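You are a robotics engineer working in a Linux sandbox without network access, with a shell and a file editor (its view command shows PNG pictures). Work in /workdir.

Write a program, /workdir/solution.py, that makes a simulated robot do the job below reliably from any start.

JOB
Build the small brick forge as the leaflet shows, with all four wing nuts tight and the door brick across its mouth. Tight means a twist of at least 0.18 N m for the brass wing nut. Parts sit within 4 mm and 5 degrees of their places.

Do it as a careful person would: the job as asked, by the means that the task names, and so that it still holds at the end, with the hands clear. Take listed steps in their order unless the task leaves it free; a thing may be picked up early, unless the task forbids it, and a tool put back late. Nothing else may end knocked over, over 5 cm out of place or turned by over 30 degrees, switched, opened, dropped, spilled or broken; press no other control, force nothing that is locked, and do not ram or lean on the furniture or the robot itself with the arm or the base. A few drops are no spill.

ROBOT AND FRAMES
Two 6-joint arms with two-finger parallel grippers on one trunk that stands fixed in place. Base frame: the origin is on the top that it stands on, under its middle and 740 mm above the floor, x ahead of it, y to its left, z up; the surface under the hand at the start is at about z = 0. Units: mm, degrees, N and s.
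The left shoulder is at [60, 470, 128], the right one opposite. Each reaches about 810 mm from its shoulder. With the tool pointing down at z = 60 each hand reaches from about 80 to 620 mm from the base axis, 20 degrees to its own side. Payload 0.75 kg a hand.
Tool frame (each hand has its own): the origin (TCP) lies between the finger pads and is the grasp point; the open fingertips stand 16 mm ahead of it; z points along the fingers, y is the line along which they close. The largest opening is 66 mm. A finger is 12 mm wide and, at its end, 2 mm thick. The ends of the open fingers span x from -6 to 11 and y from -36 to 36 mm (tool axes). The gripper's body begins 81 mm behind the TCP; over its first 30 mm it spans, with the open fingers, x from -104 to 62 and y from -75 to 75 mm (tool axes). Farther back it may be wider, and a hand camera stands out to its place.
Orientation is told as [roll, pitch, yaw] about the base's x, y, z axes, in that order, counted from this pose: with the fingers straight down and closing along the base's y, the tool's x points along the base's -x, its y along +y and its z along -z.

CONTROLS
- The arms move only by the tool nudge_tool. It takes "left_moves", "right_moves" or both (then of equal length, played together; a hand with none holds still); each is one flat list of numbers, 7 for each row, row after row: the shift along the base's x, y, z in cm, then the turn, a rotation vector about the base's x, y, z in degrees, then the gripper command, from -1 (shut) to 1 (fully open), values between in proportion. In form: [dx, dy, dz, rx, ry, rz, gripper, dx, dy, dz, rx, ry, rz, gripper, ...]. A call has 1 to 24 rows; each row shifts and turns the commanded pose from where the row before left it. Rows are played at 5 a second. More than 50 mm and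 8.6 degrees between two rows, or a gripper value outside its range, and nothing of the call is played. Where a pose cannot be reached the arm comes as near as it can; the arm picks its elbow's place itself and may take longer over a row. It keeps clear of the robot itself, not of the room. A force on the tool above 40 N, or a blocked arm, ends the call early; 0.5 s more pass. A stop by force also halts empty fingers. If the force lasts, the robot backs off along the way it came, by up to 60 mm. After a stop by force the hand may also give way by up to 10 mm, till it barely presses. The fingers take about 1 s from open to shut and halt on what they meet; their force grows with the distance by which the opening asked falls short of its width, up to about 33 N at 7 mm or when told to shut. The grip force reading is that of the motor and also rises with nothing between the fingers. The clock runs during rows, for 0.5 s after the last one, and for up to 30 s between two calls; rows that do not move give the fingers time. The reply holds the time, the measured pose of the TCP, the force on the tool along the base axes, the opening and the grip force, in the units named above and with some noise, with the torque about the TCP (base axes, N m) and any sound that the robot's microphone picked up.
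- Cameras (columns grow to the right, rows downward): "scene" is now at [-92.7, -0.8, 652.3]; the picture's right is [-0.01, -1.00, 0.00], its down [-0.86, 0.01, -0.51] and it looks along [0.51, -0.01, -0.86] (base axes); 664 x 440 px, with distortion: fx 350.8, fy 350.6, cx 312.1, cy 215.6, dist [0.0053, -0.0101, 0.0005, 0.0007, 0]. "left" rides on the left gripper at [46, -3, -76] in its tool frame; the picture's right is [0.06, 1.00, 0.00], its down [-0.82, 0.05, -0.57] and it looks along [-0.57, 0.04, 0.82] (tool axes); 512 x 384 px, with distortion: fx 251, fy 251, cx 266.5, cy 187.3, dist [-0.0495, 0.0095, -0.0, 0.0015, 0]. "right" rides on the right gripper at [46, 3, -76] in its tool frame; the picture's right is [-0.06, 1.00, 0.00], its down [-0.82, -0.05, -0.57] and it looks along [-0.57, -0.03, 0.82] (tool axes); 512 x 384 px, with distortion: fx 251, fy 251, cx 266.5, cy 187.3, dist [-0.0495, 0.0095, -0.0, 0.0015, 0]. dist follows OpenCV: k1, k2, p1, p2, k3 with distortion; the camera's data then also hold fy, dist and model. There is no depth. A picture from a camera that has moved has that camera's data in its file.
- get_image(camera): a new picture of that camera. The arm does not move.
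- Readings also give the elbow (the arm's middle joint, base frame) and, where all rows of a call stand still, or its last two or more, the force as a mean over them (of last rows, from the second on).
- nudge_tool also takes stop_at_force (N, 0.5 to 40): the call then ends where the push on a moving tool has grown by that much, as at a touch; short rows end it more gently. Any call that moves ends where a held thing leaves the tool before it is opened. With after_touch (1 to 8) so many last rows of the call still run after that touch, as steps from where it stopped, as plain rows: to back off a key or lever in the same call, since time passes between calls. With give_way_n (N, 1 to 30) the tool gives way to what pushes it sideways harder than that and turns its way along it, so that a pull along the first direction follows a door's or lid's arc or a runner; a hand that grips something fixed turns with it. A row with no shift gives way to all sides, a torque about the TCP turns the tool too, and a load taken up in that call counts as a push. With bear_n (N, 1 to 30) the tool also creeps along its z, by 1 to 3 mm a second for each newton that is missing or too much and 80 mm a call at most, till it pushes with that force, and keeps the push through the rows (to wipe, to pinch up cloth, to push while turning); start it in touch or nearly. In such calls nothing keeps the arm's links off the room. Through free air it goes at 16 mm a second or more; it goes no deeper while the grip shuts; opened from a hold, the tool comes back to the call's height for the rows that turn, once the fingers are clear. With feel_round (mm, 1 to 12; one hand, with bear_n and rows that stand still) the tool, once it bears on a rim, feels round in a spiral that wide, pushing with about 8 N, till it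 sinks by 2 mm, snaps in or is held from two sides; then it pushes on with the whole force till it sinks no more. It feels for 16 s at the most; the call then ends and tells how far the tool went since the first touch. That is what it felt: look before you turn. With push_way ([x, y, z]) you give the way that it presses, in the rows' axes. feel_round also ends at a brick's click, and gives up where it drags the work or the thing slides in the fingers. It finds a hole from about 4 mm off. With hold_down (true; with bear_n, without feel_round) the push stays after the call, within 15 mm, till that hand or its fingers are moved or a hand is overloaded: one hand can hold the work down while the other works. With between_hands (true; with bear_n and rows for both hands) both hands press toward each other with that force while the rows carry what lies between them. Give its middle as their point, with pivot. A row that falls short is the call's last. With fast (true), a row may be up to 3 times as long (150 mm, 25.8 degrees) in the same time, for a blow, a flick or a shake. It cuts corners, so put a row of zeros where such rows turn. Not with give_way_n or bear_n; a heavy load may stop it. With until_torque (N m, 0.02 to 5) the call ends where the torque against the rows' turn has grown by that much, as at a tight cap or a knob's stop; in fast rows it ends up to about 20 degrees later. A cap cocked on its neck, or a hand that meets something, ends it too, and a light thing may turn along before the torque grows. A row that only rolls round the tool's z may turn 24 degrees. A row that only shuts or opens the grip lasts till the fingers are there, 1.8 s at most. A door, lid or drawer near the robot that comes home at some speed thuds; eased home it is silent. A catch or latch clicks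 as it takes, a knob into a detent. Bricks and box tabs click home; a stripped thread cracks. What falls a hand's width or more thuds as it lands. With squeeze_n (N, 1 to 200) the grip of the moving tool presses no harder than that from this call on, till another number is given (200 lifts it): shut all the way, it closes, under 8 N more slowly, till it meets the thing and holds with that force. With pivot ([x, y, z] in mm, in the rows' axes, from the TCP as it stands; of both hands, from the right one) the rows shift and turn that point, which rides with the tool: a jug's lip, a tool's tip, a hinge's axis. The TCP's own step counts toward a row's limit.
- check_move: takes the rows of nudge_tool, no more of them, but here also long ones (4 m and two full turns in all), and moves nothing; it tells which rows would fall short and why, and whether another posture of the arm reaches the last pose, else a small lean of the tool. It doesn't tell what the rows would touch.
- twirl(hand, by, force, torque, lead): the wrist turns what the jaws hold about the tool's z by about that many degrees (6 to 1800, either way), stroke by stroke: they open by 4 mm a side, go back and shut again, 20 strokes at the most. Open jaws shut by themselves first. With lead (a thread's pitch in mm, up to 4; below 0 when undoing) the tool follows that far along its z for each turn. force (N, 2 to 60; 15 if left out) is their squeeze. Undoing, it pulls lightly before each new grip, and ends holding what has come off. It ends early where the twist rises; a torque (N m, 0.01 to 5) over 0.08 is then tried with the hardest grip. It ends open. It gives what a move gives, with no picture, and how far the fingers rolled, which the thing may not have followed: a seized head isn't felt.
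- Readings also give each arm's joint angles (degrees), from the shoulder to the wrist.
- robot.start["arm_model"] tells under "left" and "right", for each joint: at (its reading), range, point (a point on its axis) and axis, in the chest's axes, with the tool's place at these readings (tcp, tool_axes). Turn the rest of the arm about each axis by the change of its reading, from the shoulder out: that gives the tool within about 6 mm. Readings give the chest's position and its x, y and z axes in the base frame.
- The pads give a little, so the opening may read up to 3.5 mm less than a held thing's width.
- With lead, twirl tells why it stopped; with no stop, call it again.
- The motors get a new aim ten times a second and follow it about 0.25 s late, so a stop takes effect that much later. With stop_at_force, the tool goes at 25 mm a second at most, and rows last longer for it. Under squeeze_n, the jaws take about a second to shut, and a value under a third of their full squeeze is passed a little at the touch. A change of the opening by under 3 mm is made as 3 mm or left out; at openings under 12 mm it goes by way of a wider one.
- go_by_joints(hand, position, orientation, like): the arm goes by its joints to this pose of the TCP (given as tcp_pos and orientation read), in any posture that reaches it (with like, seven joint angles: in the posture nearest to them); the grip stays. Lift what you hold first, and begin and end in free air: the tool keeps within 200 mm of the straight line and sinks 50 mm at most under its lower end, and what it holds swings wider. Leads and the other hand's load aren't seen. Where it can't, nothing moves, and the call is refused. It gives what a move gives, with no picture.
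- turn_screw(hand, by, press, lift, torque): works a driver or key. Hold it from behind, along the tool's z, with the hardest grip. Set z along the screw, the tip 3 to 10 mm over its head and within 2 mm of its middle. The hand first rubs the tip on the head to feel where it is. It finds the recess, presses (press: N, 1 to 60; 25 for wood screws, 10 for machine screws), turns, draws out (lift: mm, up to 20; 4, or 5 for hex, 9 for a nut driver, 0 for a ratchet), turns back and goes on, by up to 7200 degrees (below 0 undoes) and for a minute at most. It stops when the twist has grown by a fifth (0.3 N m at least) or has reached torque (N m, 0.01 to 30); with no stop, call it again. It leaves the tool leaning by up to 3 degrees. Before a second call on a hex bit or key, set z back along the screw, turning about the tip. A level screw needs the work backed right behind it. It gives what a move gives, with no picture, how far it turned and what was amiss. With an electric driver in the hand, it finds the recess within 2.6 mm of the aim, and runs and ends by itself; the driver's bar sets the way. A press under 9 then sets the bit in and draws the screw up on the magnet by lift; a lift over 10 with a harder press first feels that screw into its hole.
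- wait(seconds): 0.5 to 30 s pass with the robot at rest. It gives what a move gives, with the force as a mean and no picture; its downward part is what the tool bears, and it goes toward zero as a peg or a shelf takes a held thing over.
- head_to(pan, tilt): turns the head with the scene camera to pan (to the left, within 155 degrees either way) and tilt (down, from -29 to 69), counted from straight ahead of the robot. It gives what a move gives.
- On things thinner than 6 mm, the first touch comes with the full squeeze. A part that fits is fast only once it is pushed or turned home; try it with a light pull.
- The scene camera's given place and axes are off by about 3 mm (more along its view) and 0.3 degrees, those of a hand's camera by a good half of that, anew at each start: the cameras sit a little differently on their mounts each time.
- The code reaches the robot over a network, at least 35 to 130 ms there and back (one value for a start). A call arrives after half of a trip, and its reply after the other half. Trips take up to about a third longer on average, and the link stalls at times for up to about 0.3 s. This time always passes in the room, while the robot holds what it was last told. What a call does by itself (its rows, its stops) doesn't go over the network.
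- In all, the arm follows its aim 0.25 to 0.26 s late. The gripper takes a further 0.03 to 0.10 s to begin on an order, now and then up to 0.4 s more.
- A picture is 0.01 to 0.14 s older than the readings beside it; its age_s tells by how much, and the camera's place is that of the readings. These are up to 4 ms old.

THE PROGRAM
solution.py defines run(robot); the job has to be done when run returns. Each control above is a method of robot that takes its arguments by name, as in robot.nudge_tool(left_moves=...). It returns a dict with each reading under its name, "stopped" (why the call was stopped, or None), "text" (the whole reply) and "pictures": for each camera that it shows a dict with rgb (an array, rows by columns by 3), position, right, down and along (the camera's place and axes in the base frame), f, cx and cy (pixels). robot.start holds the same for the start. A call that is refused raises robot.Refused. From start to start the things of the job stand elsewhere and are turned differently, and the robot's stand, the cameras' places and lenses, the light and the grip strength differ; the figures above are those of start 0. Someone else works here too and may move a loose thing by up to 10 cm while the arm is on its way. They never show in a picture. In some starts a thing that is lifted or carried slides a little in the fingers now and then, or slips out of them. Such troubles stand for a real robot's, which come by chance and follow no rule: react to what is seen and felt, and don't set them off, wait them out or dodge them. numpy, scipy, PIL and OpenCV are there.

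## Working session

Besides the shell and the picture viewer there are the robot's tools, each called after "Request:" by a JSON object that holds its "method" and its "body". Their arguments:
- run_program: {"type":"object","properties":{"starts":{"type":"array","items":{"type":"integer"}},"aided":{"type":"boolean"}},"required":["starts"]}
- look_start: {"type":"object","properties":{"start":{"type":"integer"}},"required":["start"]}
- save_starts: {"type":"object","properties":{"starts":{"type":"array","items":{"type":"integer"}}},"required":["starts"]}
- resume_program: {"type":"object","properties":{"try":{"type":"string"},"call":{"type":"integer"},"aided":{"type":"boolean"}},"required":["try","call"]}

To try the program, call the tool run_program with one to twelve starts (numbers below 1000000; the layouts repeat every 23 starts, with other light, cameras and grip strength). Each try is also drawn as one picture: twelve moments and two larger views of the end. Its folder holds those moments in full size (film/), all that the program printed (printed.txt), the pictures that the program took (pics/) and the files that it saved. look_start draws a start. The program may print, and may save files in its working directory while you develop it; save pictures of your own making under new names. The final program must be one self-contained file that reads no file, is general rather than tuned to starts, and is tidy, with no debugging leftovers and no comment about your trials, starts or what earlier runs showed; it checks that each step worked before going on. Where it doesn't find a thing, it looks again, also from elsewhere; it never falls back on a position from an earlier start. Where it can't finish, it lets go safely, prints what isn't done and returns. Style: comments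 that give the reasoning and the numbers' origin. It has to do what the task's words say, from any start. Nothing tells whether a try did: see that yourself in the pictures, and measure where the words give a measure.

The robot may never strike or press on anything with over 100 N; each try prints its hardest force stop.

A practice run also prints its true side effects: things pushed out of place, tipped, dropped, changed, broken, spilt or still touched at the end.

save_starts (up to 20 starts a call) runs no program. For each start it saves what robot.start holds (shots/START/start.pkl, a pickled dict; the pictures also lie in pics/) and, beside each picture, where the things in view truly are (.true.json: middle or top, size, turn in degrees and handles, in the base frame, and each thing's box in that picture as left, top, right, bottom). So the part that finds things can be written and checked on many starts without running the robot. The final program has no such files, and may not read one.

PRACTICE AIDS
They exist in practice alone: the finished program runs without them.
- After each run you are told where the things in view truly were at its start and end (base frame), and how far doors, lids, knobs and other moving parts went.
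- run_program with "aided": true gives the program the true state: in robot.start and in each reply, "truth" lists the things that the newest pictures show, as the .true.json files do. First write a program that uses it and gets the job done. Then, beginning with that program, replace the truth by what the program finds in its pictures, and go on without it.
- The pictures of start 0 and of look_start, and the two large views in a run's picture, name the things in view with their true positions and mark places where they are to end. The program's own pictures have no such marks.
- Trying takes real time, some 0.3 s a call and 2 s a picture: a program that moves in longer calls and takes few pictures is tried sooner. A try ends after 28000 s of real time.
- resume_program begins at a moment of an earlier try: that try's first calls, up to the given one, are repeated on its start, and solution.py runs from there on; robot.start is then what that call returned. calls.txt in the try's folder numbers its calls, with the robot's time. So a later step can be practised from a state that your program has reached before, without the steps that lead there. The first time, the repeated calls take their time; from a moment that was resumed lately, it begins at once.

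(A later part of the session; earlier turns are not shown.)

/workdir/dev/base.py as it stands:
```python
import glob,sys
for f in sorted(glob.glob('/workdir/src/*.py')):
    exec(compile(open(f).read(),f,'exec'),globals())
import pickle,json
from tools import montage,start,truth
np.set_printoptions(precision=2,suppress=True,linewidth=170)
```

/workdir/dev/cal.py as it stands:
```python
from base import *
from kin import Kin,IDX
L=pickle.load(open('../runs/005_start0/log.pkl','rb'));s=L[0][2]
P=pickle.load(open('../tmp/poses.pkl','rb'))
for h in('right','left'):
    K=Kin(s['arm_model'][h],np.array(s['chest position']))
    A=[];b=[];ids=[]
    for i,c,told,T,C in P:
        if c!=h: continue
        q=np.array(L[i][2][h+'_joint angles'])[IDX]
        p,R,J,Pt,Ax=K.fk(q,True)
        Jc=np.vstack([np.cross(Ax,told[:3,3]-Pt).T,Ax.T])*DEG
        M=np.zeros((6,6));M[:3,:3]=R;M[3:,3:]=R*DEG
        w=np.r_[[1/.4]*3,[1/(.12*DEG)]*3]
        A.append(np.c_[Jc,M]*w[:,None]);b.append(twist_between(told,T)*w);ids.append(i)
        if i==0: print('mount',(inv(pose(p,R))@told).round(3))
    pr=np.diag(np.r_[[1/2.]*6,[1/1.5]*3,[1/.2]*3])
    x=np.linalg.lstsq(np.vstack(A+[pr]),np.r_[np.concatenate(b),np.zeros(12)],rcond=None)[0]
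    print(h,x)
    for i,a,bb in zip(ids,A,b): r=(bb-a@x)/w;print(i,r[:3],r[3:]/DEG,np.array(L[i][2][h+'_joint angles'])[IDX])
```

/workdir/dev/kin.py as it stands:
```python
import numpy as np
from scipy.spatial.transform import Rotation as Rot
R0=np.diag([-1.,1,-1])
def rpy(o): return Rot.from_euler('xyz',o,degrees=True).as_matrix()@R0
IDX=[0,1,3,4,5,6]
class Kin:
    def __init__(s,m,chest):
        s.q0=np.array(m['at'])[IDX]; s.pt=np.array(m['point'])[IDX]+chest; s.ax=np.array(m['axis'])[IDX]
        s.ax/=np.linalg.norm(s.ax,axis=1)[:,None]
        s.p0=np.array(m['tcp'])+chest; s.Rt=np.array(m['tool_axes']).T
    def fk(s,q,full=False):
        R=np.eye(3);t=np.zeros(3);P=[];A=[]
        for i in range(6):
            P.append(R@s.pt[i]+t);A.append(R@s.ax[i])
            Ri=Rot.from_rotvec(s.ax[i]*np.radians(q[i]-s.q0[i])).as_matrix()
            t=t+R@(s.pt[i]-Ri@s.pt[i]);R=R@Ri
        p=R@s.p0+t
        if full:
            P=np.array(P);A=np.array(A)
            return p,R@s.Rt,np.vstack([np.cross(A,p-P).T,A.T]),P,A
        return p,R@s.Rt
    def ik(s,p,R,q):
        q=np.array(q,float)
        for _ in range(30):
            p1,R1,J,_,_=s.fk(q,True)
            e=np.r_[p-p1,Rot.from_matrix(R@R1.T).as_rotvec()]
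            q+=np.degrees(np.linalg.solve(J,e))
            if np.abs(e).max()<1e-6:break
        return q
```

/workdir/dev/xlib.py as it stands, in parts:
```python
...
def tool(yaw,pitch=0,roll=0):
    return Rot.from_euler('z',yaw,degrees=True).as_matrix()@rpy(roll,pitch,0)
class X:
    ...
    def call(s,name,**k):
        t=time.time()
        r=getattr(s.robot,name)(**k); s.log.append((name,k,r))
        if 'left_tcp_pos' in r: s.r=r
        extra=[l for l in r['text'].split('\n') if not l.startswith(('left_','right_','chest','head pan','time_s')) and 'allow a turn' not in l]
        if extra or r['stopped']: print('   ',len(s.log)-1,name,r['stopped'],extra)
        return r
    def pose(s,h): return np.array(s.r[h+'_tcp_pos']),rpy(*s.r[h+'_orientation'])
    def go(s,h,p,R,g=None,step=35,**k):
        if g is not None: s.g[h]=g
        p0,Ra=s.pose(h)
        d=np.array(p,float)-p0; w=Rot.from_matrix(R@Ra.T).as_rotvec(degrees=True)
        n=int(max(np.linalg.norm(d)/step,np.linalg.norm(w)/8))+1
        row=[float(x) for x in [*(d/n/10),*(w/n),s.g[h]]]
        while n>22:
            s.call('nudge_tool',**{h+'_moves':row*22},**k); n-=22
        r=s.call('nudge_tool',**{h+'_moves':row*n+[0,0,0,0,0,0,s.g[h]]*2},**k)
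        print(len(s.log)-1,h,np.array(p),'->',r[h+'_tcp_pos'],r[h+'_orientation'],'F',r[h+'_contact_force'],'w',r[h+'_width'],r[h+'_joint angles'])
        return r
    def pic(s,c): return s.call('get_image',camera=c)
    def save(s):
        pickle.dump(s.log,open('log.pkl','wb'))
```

View /workdir/tmp/a.png

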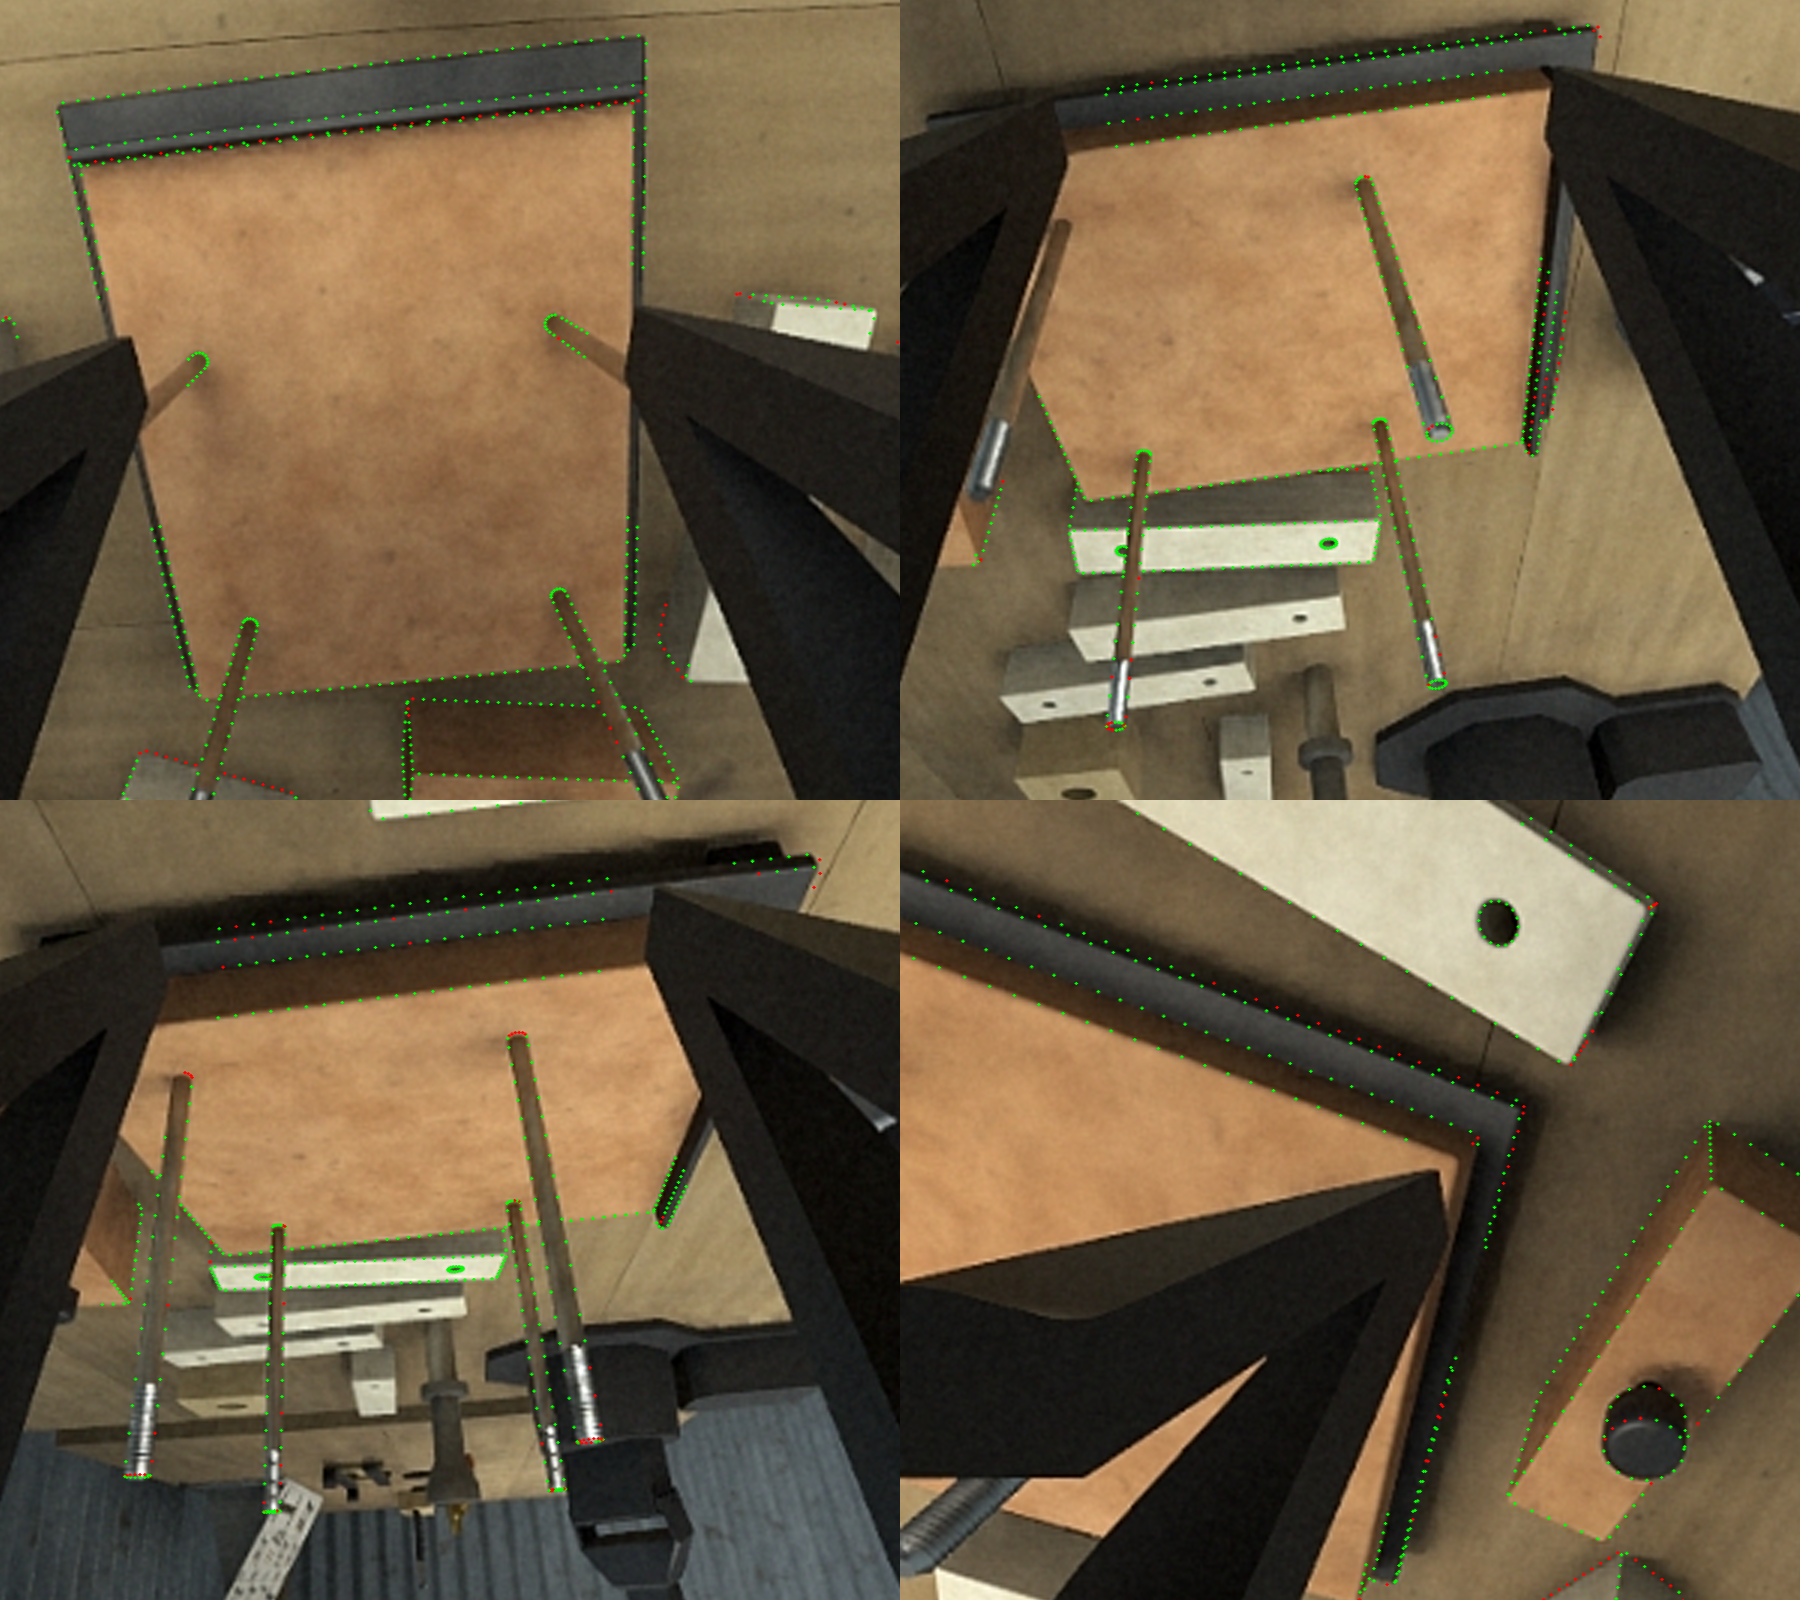

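```bash
cd /workdir/dev; sed -i "s/q=np.array(L\[i\]\[2\]\[h+'_joint angles'\])\[IDX\]/q=Q(i,h,told)/; s/,np.array(L\[i\]\[2\]\[h+'_joint angles'\])\[IDX\])/,qs[i])/" cal.py; python3 - <<'E'
s=open('cal.py').read()
s=s.replace("for h in('right','left'):","""print(L[21][2].keys())
qs={}
def Q(i,h,told):
    j=i
    while h+'_joint angles' not in L[j][2]: j-=1
    qs[i]=np.array(L[j][2][h+'_joint angles'])[IDX]; return qs[i]
for h in('right','left'):""")
open('cal.py','w').write(s)
E
python3 cal.py
```

```text
dict_keys(['stopped', 'text', 'taken', 'truth', 'pictures'])
mount [[ -0.06  -0.82  -0.57  45.64]
 [  1.    -0.05  -0.04   3.91]
 [ -0.    -0.58   0.82 -75.72]
 [  0.     0.     0.     1.  ]]
right [-1.4  -0.39 -0.05  2.86  0.96 -1.42 -1.44 -1.38 -2.18 -0.    0.08 -0.03]
0 [0.05 0.29 0.  ] [ 0.06  0.01 -0.06] [ 61.   20.5  54.6   0.  105.8  60.7]
21 [-0.81 -0.64  1.62] [-0.08  0.15 -0.04] [ 74.1  18.8  64.6  18.1 100.7  76.9]
23 [-1.4  -1.04  1.3 ] [0.11 0.11 0.02] [74.1 19.7 69.9 10.1 92.4 74.5]
25 [-0.76 -0.33  0.33] [0.1  0.01 0.  ] [68.3 10.6 86.6  0.1 84.  68.2]
27 [-0.87 -1.9   0.59] [0.27 0.05 0.02] [ 64.3  -3.7 104.3   1.5  80.6 -26.1]
29 [-0.99 -2.27 -0.15] [0.26 0.25 0.03] [ 55.1 -15.5 132.1  15.3  47.9 -43.7]
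32 [-0.04 -0.82  0.29] [-0.07  0.06  0.04] [ 59.5 -10.9 129.6   8.7  66.8  55.2]
42 [ 1.27 -1.94 -0.47] [0.03 0.1  0.05] [  0.3 -24.9 146.    0.7  60.4 -31.8]
44 [ 2.49 -1.42 -1.19] [-0.33 -0.04  0.04] [  0.7 -24.2 147.   -0.9  57.4  58.5]
46 [ 1.84  0.87 -1.74] [-0.22  0.23  0.06] [27.7 15.6 91.9  4.7 82.  27.3]
48 [ 2.93  0.65 -1.53] [-0.12  0.21  0.01] [ 28.1  14.2  73.2   4.8 102.5  28.3]
mount [[  0.06  -0.82  -0.57  45.66]
 [  1.     0.05   0.03  -2.77]
 [  0.    -0.58   0.82 -75.85]
 [  0.     0.     0.     1.  ]]
left [-0.12  0.27 -0.77 -1.1   1.7   1.14 -1.69  0.82 -2.36 -0.13  0.11 -0.01]
0 [-0.02  0.04 -0.39] [ 0.   -0.11  0.03] [50.4  6.7 81.2 -0.1 93.  50.1]
52 [-0.23  0.87  0.08] [ 0.08  0.16 -0.14] [ 50.7   6.1 109.9  11.6  72.9  46.3]
54 [-0.69 -1.5  -0.23] [ 0.05  0.07 -0.06] [ 56.4   7.  111.2  -0.1  62.3 146.3]
56 [-0.14  0.46 -0.61] [-0.05 -0.12 -0.05] [53.5  4.2 91.3  1.  86.  53.5]
58 [-0.69 -0.66  0.52] [-0.1  -0.06  0.04] [58.5 24.5 62.5 -0.1 92.6 58.2]
60 [-0.3  -0.81  0.55] [-0.   -0.02  0.02] [ 53.3  24.5  75.5   1.1  80.4 -16.8]
62 [ 0.11  0.26 -0.54] [-0.01 -0.11 -0.  ] [49.7  3.5 88.1 -0.3 89.9 49.5]
64 [1.55 0.97 0.59] [-0.13  0.21 -0.02] [ 60.6 -14.4 106.5  -1.5  89.5 150.4]
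66 [0.41 0.13 0.9 ] [-0.14  0.12 -0.18] [ 65.6  -1.6 109.3  -5.9  84.9 157. ]
68 [0.96 0.95 0.44] [0.01 0.1  0.02] [ 62.3 -11.3 100.1  -0.5  92.9 107. ]
71 [ 0.92 -0.21 -1.23] [ 0.01  0.49 -0.04] [ 45.4 -14.8 106.6  40.   58.3 -57.3]
```

```bash
cd /workdir; sed -i 's/^        print(len(s.log)-1,h,np.array(p)/        s.say(len(s.log)-1,h,np.array(p)/; s/^        if extra or r\[.stopped.\]: print(/        if (extra and extra!=["taken"]) or r["stopped"]: s.say(/' dev/xlib.py; cat >> dev/xlib.py <<'E'
    def say(s,*a):
        with open('notes.txt','a') as f: print(*a,file=f)
E
cat > dev/x3.py <<'E'
def run(robot):
    x=X(robot); s=robot.start; rng=np.random.default_rng(1)
    try:
        x.go('left',[250,450,280],tool(0)); x.go('right',[250,-450,280],tool(0))
        for pan,tilt in ((0,55),(25,55),(-25,55)):
            x.call('head_to',pan=pan,tilt=tilt); x.pic('scene')
        for h,sg in(('right',-1),('left',1)):
            K=Kin(s['arm_model'][h],np.array(s['chest position']))
            def meas():
                p,R=x.pose(h); return K.ik(p,R,np.array(x.r[h+'_joint angles'])[IDX])
            def goq(q1):
                q0=meas(); n=int(max(np.abs(q1-q0).max()/5,1))+1; rows=[]
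                for i in range(n):
                    p0,Ra=K.fk(q0+(q1-q0)*i/n);p1,Rb=K.fk(q0+(q1-q0)*(i+1)/n)
                    rows.append([*((p1-p0)/10),*Rot.from_matrix(Rb@Ra.T).as_rotvec(degrees=True),1])
                rows+=[[0,0,0,0,0,0,1]]
                for i in range(0,len(rows),24): x.call('nudge_tool',**{h+'_moves':[float(v) for r in rows[i:i+24] for v in r]})
            x.go(h,[250,sg*200,230],tool(0,15))
            for g in (0.2,-0.5,-1,1):
                x.call('nudge_tool',**{h+'_moves':[0,0,0,0,0,0,g]*2}); x.pic(h); x.say(g,x.r[h+'_width'])
            k=0
            while k<14:
                p=np.array([rng.uniform(170,400),sg*rng.uniform(0,420),rng.uniform(195,250)])
                R=tool(rng.uniform(-130,130),rng.uniform(0,28),rng.uniform(-12,12))
                w=p-200*R[:,2]
                if np.linalg.norm(w-[60,sg*470,128])>570 or np.hypot(w[0],w[1])<190 or w[0]>400: continue
                q=K.ik(p,R,meas())
                if np.abs(q[5])>165 or not(20<q[4]<120) or abs(q[3])>70 or not 20<q[2]<170 or np.abs(q-meas())[5]>150: continue
                sgn=rng.choice([-1,1],6)
                goq(q+2.5*sgn); goq(q); x.pic(h)
                if k%2==0: goq(q-2.5*sgn); goq(q); x.pic(h)
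                k+=1
            goq(K.ik(np.array([250,sg*250,260.]),tool(0),[45,0,90,0,90,45])); x.go(h,[250,sg*450,280],tool(0))
    finally: x.save()
E
(cat dev/xlib.py; sed -n '5,$p' dev/kin.py; cat dev/x3.py) > solution.py
```

```text
(no output)
```

Request:
{"method": "run_program", "body": {"starts": [3,6,23], "aided": true}}

```text
start 3: the program ran to its end; ended at 237 s after 164 calls; force stops 0; side effects: none; picture: runs/007_start3/film.png
truly, at the start (base frame, mm): forge base middle [331.0, 3.0, 74.0], turned -88.0 degrees; wall brick middle [287.0, 154.0, 16.0], turned -85.0 degrees; wall brick middle [168.0, 72.0, 16.0], turned 176.0 degrees; wall brick middle [428.0, 248.0, 16.0], turned 92.0 degrees; wall brick middle [302.0, 517.0, 16.0], turned -46.0 degrees; short brick middle [515.0, 373.0, 16.0], turned 110.0 degrees; roof brick middle [364.0, -464.0, 16.0], turned 12.0 degrees; clamp strap middle [234.0, -327.0, 15.0], turned -10.0 degrees; short brick middle [177.0, 293.0, 16.0], turned -179.0 degrees; roof brick middle [111.0, -158.0, 16.0], turned -81.0 degrees; clamp strap middle [225.0, -383.0, 15.0], turned -10.0 degrees; burner brick middle [474.0, -202.0, 28.0], turned 99.0 degrees; gas burner middle [280.0, 229.0, 74.0], turned 66.0 degrees; door brick middle [497.0, 63.0, 37.0], turned 85.0 degrees; brass wing nut middle [485.0, -87.0, 5.0], turned 83.0 degrees; brass wing nut middle [599.0, -404.0, 5.0], turned 83.0 degrees
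truly, at the end (base frame, mm): forge base middle [331.0, 3.0, 74.0], turned -88.0 degrees; wall brick middle [287.0, 154.0, 16.0], turned -85.0 degrees; wall brick middle [168.0, 72.0, 16.0], turned 176.0 degrees; wall brick middle [428.0, 248.0, 16.0], turned 92.0 degrees; wall brick middle [302.0, 517.0, 16.0], turned -46.0 degrees; short brick middle [515.0, 373.0, 16.0], turned 110.0 degrees; roof brick middle [364.0, -464.0, 16.0], turned 12.0 degrees; clamp strap middle [234.0, -327.0, 15.0], turned -10.0 degrees; short brick middle [177.0, 293.0, 16.0], turned -179.0 degrees; roof brick middle [111.0, -158.0, 16.0], turned -81.0 degrees; clamp strap middle [225.0, -383.0, 15.0], turned -10.0 degrees; burner brick middle [474.0, -202.0, 28.0], turned 99.0 degrees; gas burner middle [280.0, 229.0, 74.0], turned 66.0 degrees; door brick middle [497.0, 63.0, 37.0], turned 85.0 degrees; brass wing nut middle [485.0, -87.0, 5.0], turned 83.0 degrees; brass wing nut middle [599.0, -404.0, 5.0], turned 83.0 degrees

start 6: the program ran to its end; ended at 241 s after 164 calls; force stops 0; side effects: none; picture: runs/007_start6/film.png
truly, at the start (base frame, mm): forge base middle [271.0, -51.0, 74.0], turned -88.0 degrees; wall brick middle [296.0, 117.0, 16.0], turned 80.0 degrees; wall brick middle [279.0, 187.0, 16.0], turned -91.0 degrees; wall brick middle [84.0, 122.0, 16.0], turned -179.0 degrees; wall brick middle [121.0, 292.0, 16.0], turned 134.0 degrees; short brick middle [484.0, 143.0, 16.0], turned -115.0 degrees; roof brick middle [155.0, -284.0, 16.0], turned 153.0 degrees; clamp strap middle [322.0, -408.0, 15.0], turned -5.0 degrees; short brick middle [515.0, 372.0, 16.0], turned -123.0 degrees; roof brick middle [346.0,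 -304.0, 16.0], turned -25.0 degrees; clamp strap middle [317.0, -464.0, 15.0], turned -5.0 degrees; burner brick middle [464.0, 0.0, 28.0], turned -62.0 degrees; gas burner middle [416.0, 278.0, 74.0], turned 26.0 degrees; door brick middle [268.0, 254.0, 37.0], turned -15.0 degrees; brass wing nut middle [437.0, -522.0, 5.0], turned 132.0 degrees; brass wing nut middle [486.0, -435.0, 5.0], turned -161.0 degrees
truly, at the end (base frame, mm): forge base middle [271.0, -51.0, 74.0], turned -88.0 degrees; wall brick middle [296.0, 117.0, 16.0], turned 80.0 degrees; wall brick middle [279.0, 187.0, 16.0], turned -91.0 degrees; wall brick middle [84.0, 122.0, 16.0], turned -179.0 degrees; wall brick middle [121.0, 292.0, 16.0], turned 134.0 degrees; short brick middle [484.0, 143.0, 16.0], turned -115.0 degrees; roof brick middle [155.0, -284.0, 16.0], turned 153.0 degrees; clamp strap middle [322.0, -408.0, 15.0], turned -5.0 degrees; short brick middle [515.0, 372.0, 16.0], turned -123.0 degrees; roof brick middle [346.0, -304.0, 16.0], turned -25.0 degrees; clamp strap middle [317.0, -464.0, 15.0], turned -5.0 degrees; burner brick middle [464.0, 0.0, 28.0], turned -62.0 degrees; gas burner middle [416.0, 278.0, 74.0], turned 26.0 degrees; door brick middle [268.0, 254.0, 37.0], turned -15.0 degrees; brass wing nut middle [437.0, -522.0, 5.0], turned 132.0 degrees; brass wing nut middle [486.0, -435.0, 5.0], turned -161.0 degrees

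start 23: the program ran to its end; ended at 232 s after 164 calls; force stops 0; side effects: none; picture: runs/007_start23/film.png
truly, at the start (base frame, mm): forge base middle [196.0, -31.0, 74.0], turned -88.0 degrees; wall brick middle [240.0, 113.0, 16.0], turned -97.0 degrees; wall brick middle [260.0, 189.0, 16.0], turned -88.0 degrees; wall brick middle [319.0, 255.0, 16.0], turned -85.0 degrees; wall brick middle [265.0, 444.0, 16.0], turned -4.0 degrees; short brick middle [526.0, 230.0, 16.0], turned -132.0 degrees; roof brick middle [180.0, -246.0, 16.0], turned -89.0 degrees; clamp strap middle [234.0, -445.0, 15.0], turned 32.0 degrees; short brick middle [391.0, -128.0, 16.0], turned 66.0 degrees; roof brick middle [320.0, -291.0, 16.0], turned -85.0 degrees; clamp strap middle [264.0, -493.0, 15.0], turned 32.0 degrees; burner brick middle [429.0, -271.0, 28.0], turned -82.0 degrees; gas burner middle [202.0, 317.0, 74.0], turned -74.0 degrees; door brick middle [359.0, 24.0, 37.0], turned -97.0 degrees; brass wing nut middle [248.0, -334.0, 5.0], turned 109.0 degrees; brass wing nut middle [519.0, -554.0, 5.0], turned 168.0 degrees
truly, at the end (base frame, mm): forge base middle [196.0, -31.0, 74.0], turned -88.0 degrees; wall brick middle [240.0, 113.0, 16.0], turned -97.0 degrees; wall brick middle [260.0, 189.0, 16.0], turned -88.0 degrees; wall brick middle [319.0, 255.0, 16.0], turned -85.0 degrees; wall brick middle [265.0, 444.0, 16.0], turned -4.0 degrees; short brick middle [526.0, 230.0, 16.0], turned -132.0 degrees; roof brick middle [180.0, -246.0, 16.0], turned -89.0 degrees; clamp strap middle [234.0, -445.0, 15.0], turned 32.0 degrees; short brick middle [391.0, -128.0, 16.0], turned 66.0 degrees; roof brick middle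 [320.0, -291.0, 16.0], turned -85.0 degrees; clamp strap middle [264.0, -493.0, 15.0], turned 32.0 degrees; burner brick middle [429.0, -271.0, 28.0], turned -82.0 degrees; gas burner middle [202.0, 317.0, 74.0], turned -74.0 degrees; door brick middle [359.0, 24.0, 37.0], turned -97.0 degrees; brass wing nut middle [248.0, -334.0, 5.0], turned 109.0 degrees; brass wing nut middle [519.0, -554.0, 5.0], turned 168.0 degrees
```

```bash
cd /workdir && ls . src dev runs && wc -l src/*.py dev/*.py && cat src/*.py
```

```text
.:
dev
pics
runs
shots
solution.py
src
start0
tmp

dev:
ba.py
ba2.py
base.py
cal.py
kin.py
tools.py
x1.py
x2.py
x3.py
xlib.py

runs:
002_start1
004_start0
005_start0
006_start0
006_start23
006_start46
006_start69
007_start23
007_start3
007_start6

src:
00_head.py
10_geometry.py
30_picture.py
    8 src/00_head.py
  159 src/10_geometry.py
   87 src/30_picture.py
  118 dev/ba.py
   16 dev/ba2.py
    6 dev/base.py
   26 dev/cal.py
   29 dev/kin.py
   34 dev/tools.py
   28 dev/x1.py
   32 dev/x2.py
   34 dev/x3.py
   34 dev/xlib.py
  611 total
import itertools
import math

import cv2
import numpy as np
from numpy.linalg import norm
from scipy.spatial.transform import Rotation

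# ---------------------------------------------------------------------------
# Geometry. A pose is a 4x4 matrix; a twist is [shift (mm), rotation vector (rad)].
# ---------------------------------------------------------------------------

X, Y, Z = np.eye(3)
DEG = math.pi / 180


def rot(vec):
    return cv2.Rodrigues(np.asarray(vec, float))[0]


def rotvec(R):
    return Rotation.from_matrix(R).as_rotvec()


def pose(p=(0, 0, 0), R=None):
    T = np.eye(4)
    T[:3, 3] = p
    if R is not None:
        T[:3, :3] = R
    return T


def turn(axis, degrees):
    return pose(R=rot(np.asarray(axis, float) * degrees * DEG))


def flat(x, y, z, yaw):
    """The pose of a level thing at (x, y, z), turned by yaw degrees."""
    return pose((x, y, z)) @ turn(Z, yaw)


def inv(T):
    return pose(-T[:3, :3].T @ T[:3, 3], T[:3, :3].T)


def move(T, P):
    return np.asarray(P, float) @ T[:3, :3].T + T[:3, 3]


def twisted(T, twist):
    """T shifted, and turned about its own origin, in the axes of its parent frame."""
    return pose(T[:3, 3] + twist[:3], rot(twist[3:]) @ T[:3, :3])


def twist_between(A, B):
    return np.r_[B[:3, 3] - A[:3, 3], rotvec(B[:3, :3] @ A[:3, :3].T)]


def gap(A, B):
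    """The distance (mm) and the angle (degrees) between two poses."""
    t = twist_between(A, B)
    return norm(t[:3]), norm(t[3:]) / DEG


def yaw_of(T):
    return math.atan2(T[1, 0], T[0, 0]) / DEG


def tilt_of(T):
    return math.acos(min(1.0, max(-1.0, T[2, 2]))) / DEG


def unit(v):
    return v / np.maximum(norm(v, axis=-1, keepdims=True), 1e-12)


def skew(v):
    return np.array([[0, -v[2], v[1]], [v[2], 0, -v[0]], [-v[1], v[0], 0]])


class Solid:
    """A convex body between two polygons with the same number of corners."""

    def __init__(self, lower, upper, step=5.0):
        lower, upper = np.asarray(lower, float), np.asarray(upper, float)
        n = len(lower)
        self.corners = np.vstack([lower, upper])
        self.middle = self.corners.mean(0)
        self.radius = norm(self.corners - self.middle, axis=1).max()
        after = np.roll(np.arange(n), -1)
        sides = np.cross(lower[after] - lower, upper - lower)
        caps = [np.cross(c[1] - c[0], c[2] - c[1]) for c in (lower, upper)]
        normals = unit(np.vstack([sides, caps]))
        on_face = np.vstack([lower, lower[:1], upper[:1]])
        self.normals = normals * np.sign(((on_face - self.middle) * normals).sum(1))[:, None]
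        self.offsets = (self.normals * on_face).sum(1)
        # Points along the edges, each with its direction and the normals of the two faces.
        self.edges = []
        for i in range(n):
            for a, b, other in ((lower[i], lower[after[i]], n), (upper[i], upper[after[i]], n + 1),
                                (lower[i], upper[i], (i - 1) % n)):
                count = max(1, round(norm(b - a) / step))
                for s in (np.arange(count) + 0.5) / count:
                    self.edges.append([a + s * (b - a), unit(b - a), self.normals[i], self.normals[other]])

    def distance(self, P):
        """A lower bound on the distance of points from the body; below 0 inside it."""
        return (P @ self.normals.T - self.offsets).max(-1)

    def hides(self, eye, P, slack):
        """Which of the points lie more than slack behind where their line of sight enters the body."""
        ray = P - eye
        length = norm(ray, axis=1)
        along = ray @ self.normals.T / length[:, None]
        room = self.offsets - 0.05 - self.normals @ eye
        reach = room / np.where(np.abs(along) < 1e-9, 1e-9, along)
        enter = np.where(along < 0, reach, 0).max(1)
        leave = np.where(along >= 0, reach, np.inf).min(1)
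        return (enter < leave) & (enter < length - slack)


def box(xs, ys, zs, step=5.0):
    ring = [(xs[0], ys[0]), (xs[1], ys[0]), (xs[1], ys[1]), (xs[0], ys[1])]
    return Solid([(*c, zs[0]) for c in ring], [(*c, zs[1]) for c in ring], step)


def block(length, width, height):
    return box((-length / 2, length / 2), (-width / 2, width / 2), (-height / 2, height / 2))


def cone(x, y, zs, radii, step=5.0, sides=16):
    angles = np.arange(sides) * 2 * math.pi / sides
    # The polygon is widened to the mean width of the circle that it stands for.
    wide = math.pi / sides / math.sin(math.pi / sides)
    rings = [np.c_[x + wide * r * np.cos(angles), y + wide * r * np.sin(angles), np.full(sides, z)]
             for z, r in zip(zs, radii)]
    return Solid(*rings, step)


class Shape:
    """Convex solids and the rims of holes (x, y, z, radius, side): what a camera sees of a thing."""

    def __init__(self, solids, holes=()):
        self.solids = solids
        rows = [edge for solid in solids for edge in solid.edges]
        self.rim = np.zeros(len(rows), bool)
        for x, y, z, radius, side in holes:
            for a in np.arange(16) * math.pi / 8:
                out = np.array([math.cos(a), math.sin(a), 0])
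                rows.append([np.array([x, y, z]) + radius * out, np.cross(Z, out), side * Z, side * Z])
        self.rim = np.r_[self.rim, np.ones(len(rows) - len(self.rim), bool)]
        self.points, self.tangents, self.face_a, self.face_b = np.array(rows).transpose(1, 0, 2)
        # Faces less than 30 degrees apart stand for a round surface: it shows only as an outline.
        self.round = ((self.face_a * self.face_b).sum(1) > math.cos(30 * DEG)) & ~self.rim
        self.corners = np.vstack([s.corners for s in solids])
        self.low, self.high = self.corners.min(0), self.corners.max(0)
        self.radius = norm(self.corners, axis=1).max()

    def facing(self, eye):
        """The edge points turned towards an eye, and which of them lie on the outline."""
        sight = unit(eye - self.points)
        a, b = (sight * self.face_a).sum(1), (sight * self.face_b).sum(1)
        outline = (a > 0) != (b > 0)
        return np.where(self.round, outline, np.maximum(a, b) > 0.03), outline | self.rim

    def distance(self, P):
        return np.min([s.distance(P) for s in self.solids], axis=0)
# ---------------------------------------------------------------------------
# Pictures: the lens model, and finding the edges of known shapes.
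# ---------------------------------------------------------------------------


class Picture:
    def __init__(self, data):
        self.rgb = np.asarray(data["rgb"])
        self.height, self.width = self.rgb.shape[:2]
        self.f = np.array([data["f"], data.get("fy", data["f"])], float)
        self.centre = np.array([data["cx"], data["cy"]], float)
        self.dist = np.asarray(data.get("dist", np.zeros(5)), float)
        u, _, v = np.linalg.svd(np.array([data["right"], data["down"], data["along"]], float).T)
        self.told = pose(data["position"], u @ v)
        # Edges are sought in the root of the brightness and in two colour differences, which are
        # weighted up: a shaded brick is as dark as the table, but greyer.
        root = np.sqrt(self.rgb.astype(np.float32) + 6)
        mix = np.array([[1 / 3, 1 / 3, 1 / 3], [0.8, 0, -0.8], [-0.6, 1.2, -0.6]], np.float32)
        self.tones = cv2.GaussianBlur(root @ mix.T, (0, 0), 0.6)
        self.maps = {}

    def project(self, Q):
        """The pixels of points given in the camera's frame."""
        k1, k2, p1, p2, k3 = self.dist
        depth = np.maximum(Q[..., 2], 1.0)
        x, y = np.clip(Q[..., 0] / depth, -2, 2), np.clip(Q[..., 1] / depth, -2, 2)
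        r2 = x * x + y * y
        gain = 1 + r2 * (k1 + r2 * (k2 + r2 * k3))
        u = x * gain + 2 * p1 * x * y + p2 * (r2 + 2 * x * x)
        v = y * gain + p1 * (r2 + 2 * y * y) + 2 * p2 * x * y
        return np.stack([u, v], -1) * self.f + self.centre

    def slopes(self, Q):
        """How the pixels of these points change with them: N x 2 x 3."""
        here = self.project(Q)
        return np.stack([(self.project(Q + 0.05 * e) - here) / 0.05 for e in np.eye(3)], -1)

    def rays(self, pixels):
        K = np.array([[self.f[0], 0, self.centre[0]], [0, self.f[1], self.centre[1]], [0, 0, 1]])
        flat_points = cv2.undistortPoints(np.asarray(pixels, float).reshape(-1, 1, 2), K, self.dist)[:, 0]
        return np.c_[flat_points, np.ones(len(flat_points))]

    def inside(self, pixels, border=3):
        return ((pixels >= border) & (pixels <= np.array([self.width, self.height]) - 1 - border)).all(-1)

    def sample(self, image, pixels):
        pixels = pixels.astype(np.float32)
        return cv2.remap(image, pixels[..., 0], pixels[..., 1], cv2.INTER_LINEAR, borderMode=cv2.BORDER_REPLICATE)

    def find_edges(self, pixels, normals, reach):
        """For each point the offset along its normal to the likeliest edge, and that edge's strength."""
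        steps = np.arange(-math.ceil(reach) - 1.5, math.ceil(reach) + 2, 0.5)
        line = pixels[:, None] + steps[None, :, None] * normals[:, None]
        sideways = normals[:, None, ::-1] * [1, -1]
        profile = sum(self.sample(self.tones, line + s * sideways) for s in (-1, 0, 1)) / 3
        slope = norm(profile[:, 2:] - profile[:, :-2], axis=2)
        left, middle, right = slope[:, :-2], slope[:, 1:-1], slope[:, 2:]
        steps = steps[2:-2]
        peak = (middle >= left) & (middle > right)
        merit = peak * np.minimum(middle, 1.0) * np.exp(-0.5 * (steps / (0.7 * reach)) ** 2)
        rows, best = np.arange(len(pixels)), merit.argmax(1)
        a, b, c = left[rows, best], middle[rows, best], right[rows, best]
        fine = np.clip(0.25 * (c - a) / np.maximum(2 * b - a - c, 1e-6), -0.25, 0.25)
        return steps[best] + fine, b * peak[rows, best]

    def edge_maps(self, blur):
        """Eight maps, one for each direction, of how near a pixel is to an edge across that direction."""
        if "sharp" not in self.maps:
            gx, gy = (cv2.Sobel(self.tones, cv2.CV_32F, *d) / 8 for d in ((1, 0), (0, 1)))
            xx, yy, xy = (gx * gx).sum(2), (gy * gy).sum(2), (gx * gy).sum(2)
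            strength = np.clip((np.sqrt(xx + yy) - 0.12) / 0.45, 0, 1)
            double = np.arctan2(2 * xy, xx - yy)
            self.maps["sharp"] = [strength * np.maximum(np.cos(double - k * math.pi / 4), 0) ** 2 for k in range(8)]
        if blur not in self.maps:
            size = 2 * round(0.7 * blur) + 1
            disc = cv2.getStructuringElement(cv2.MORPH_ELLIPSE, (size, size))
            self.maps[blur] = np.array([cv2.GaussianBlur(cv2.dilate(m.astype(np.float32), disc), (0, 0), 0.6 * blur)
                                        for m in self.maps["sharp"]])
        return self.maps[blur]

    def edge_support(self, pixels, normals, blur):
        """Edge evidence (0 to 1) at pixels (... x N x 2) for edges with these normals."""
        maps = self.edge_maps(blur)
        way = np.round(np.arctan2(normals[..., 1], normals[..., 0]) / (math.pi / 8)).astype(int) % 8
        u = np.clip(pixels[..., 0] + 0.5, 0, self.width - 1).astype(int)
        v = np.clip(pixels[..., 1] + 0.5, 0, self.height - 1).astype(int)
        return maps[way, v, u] * self.inside(pixels, 0)
```

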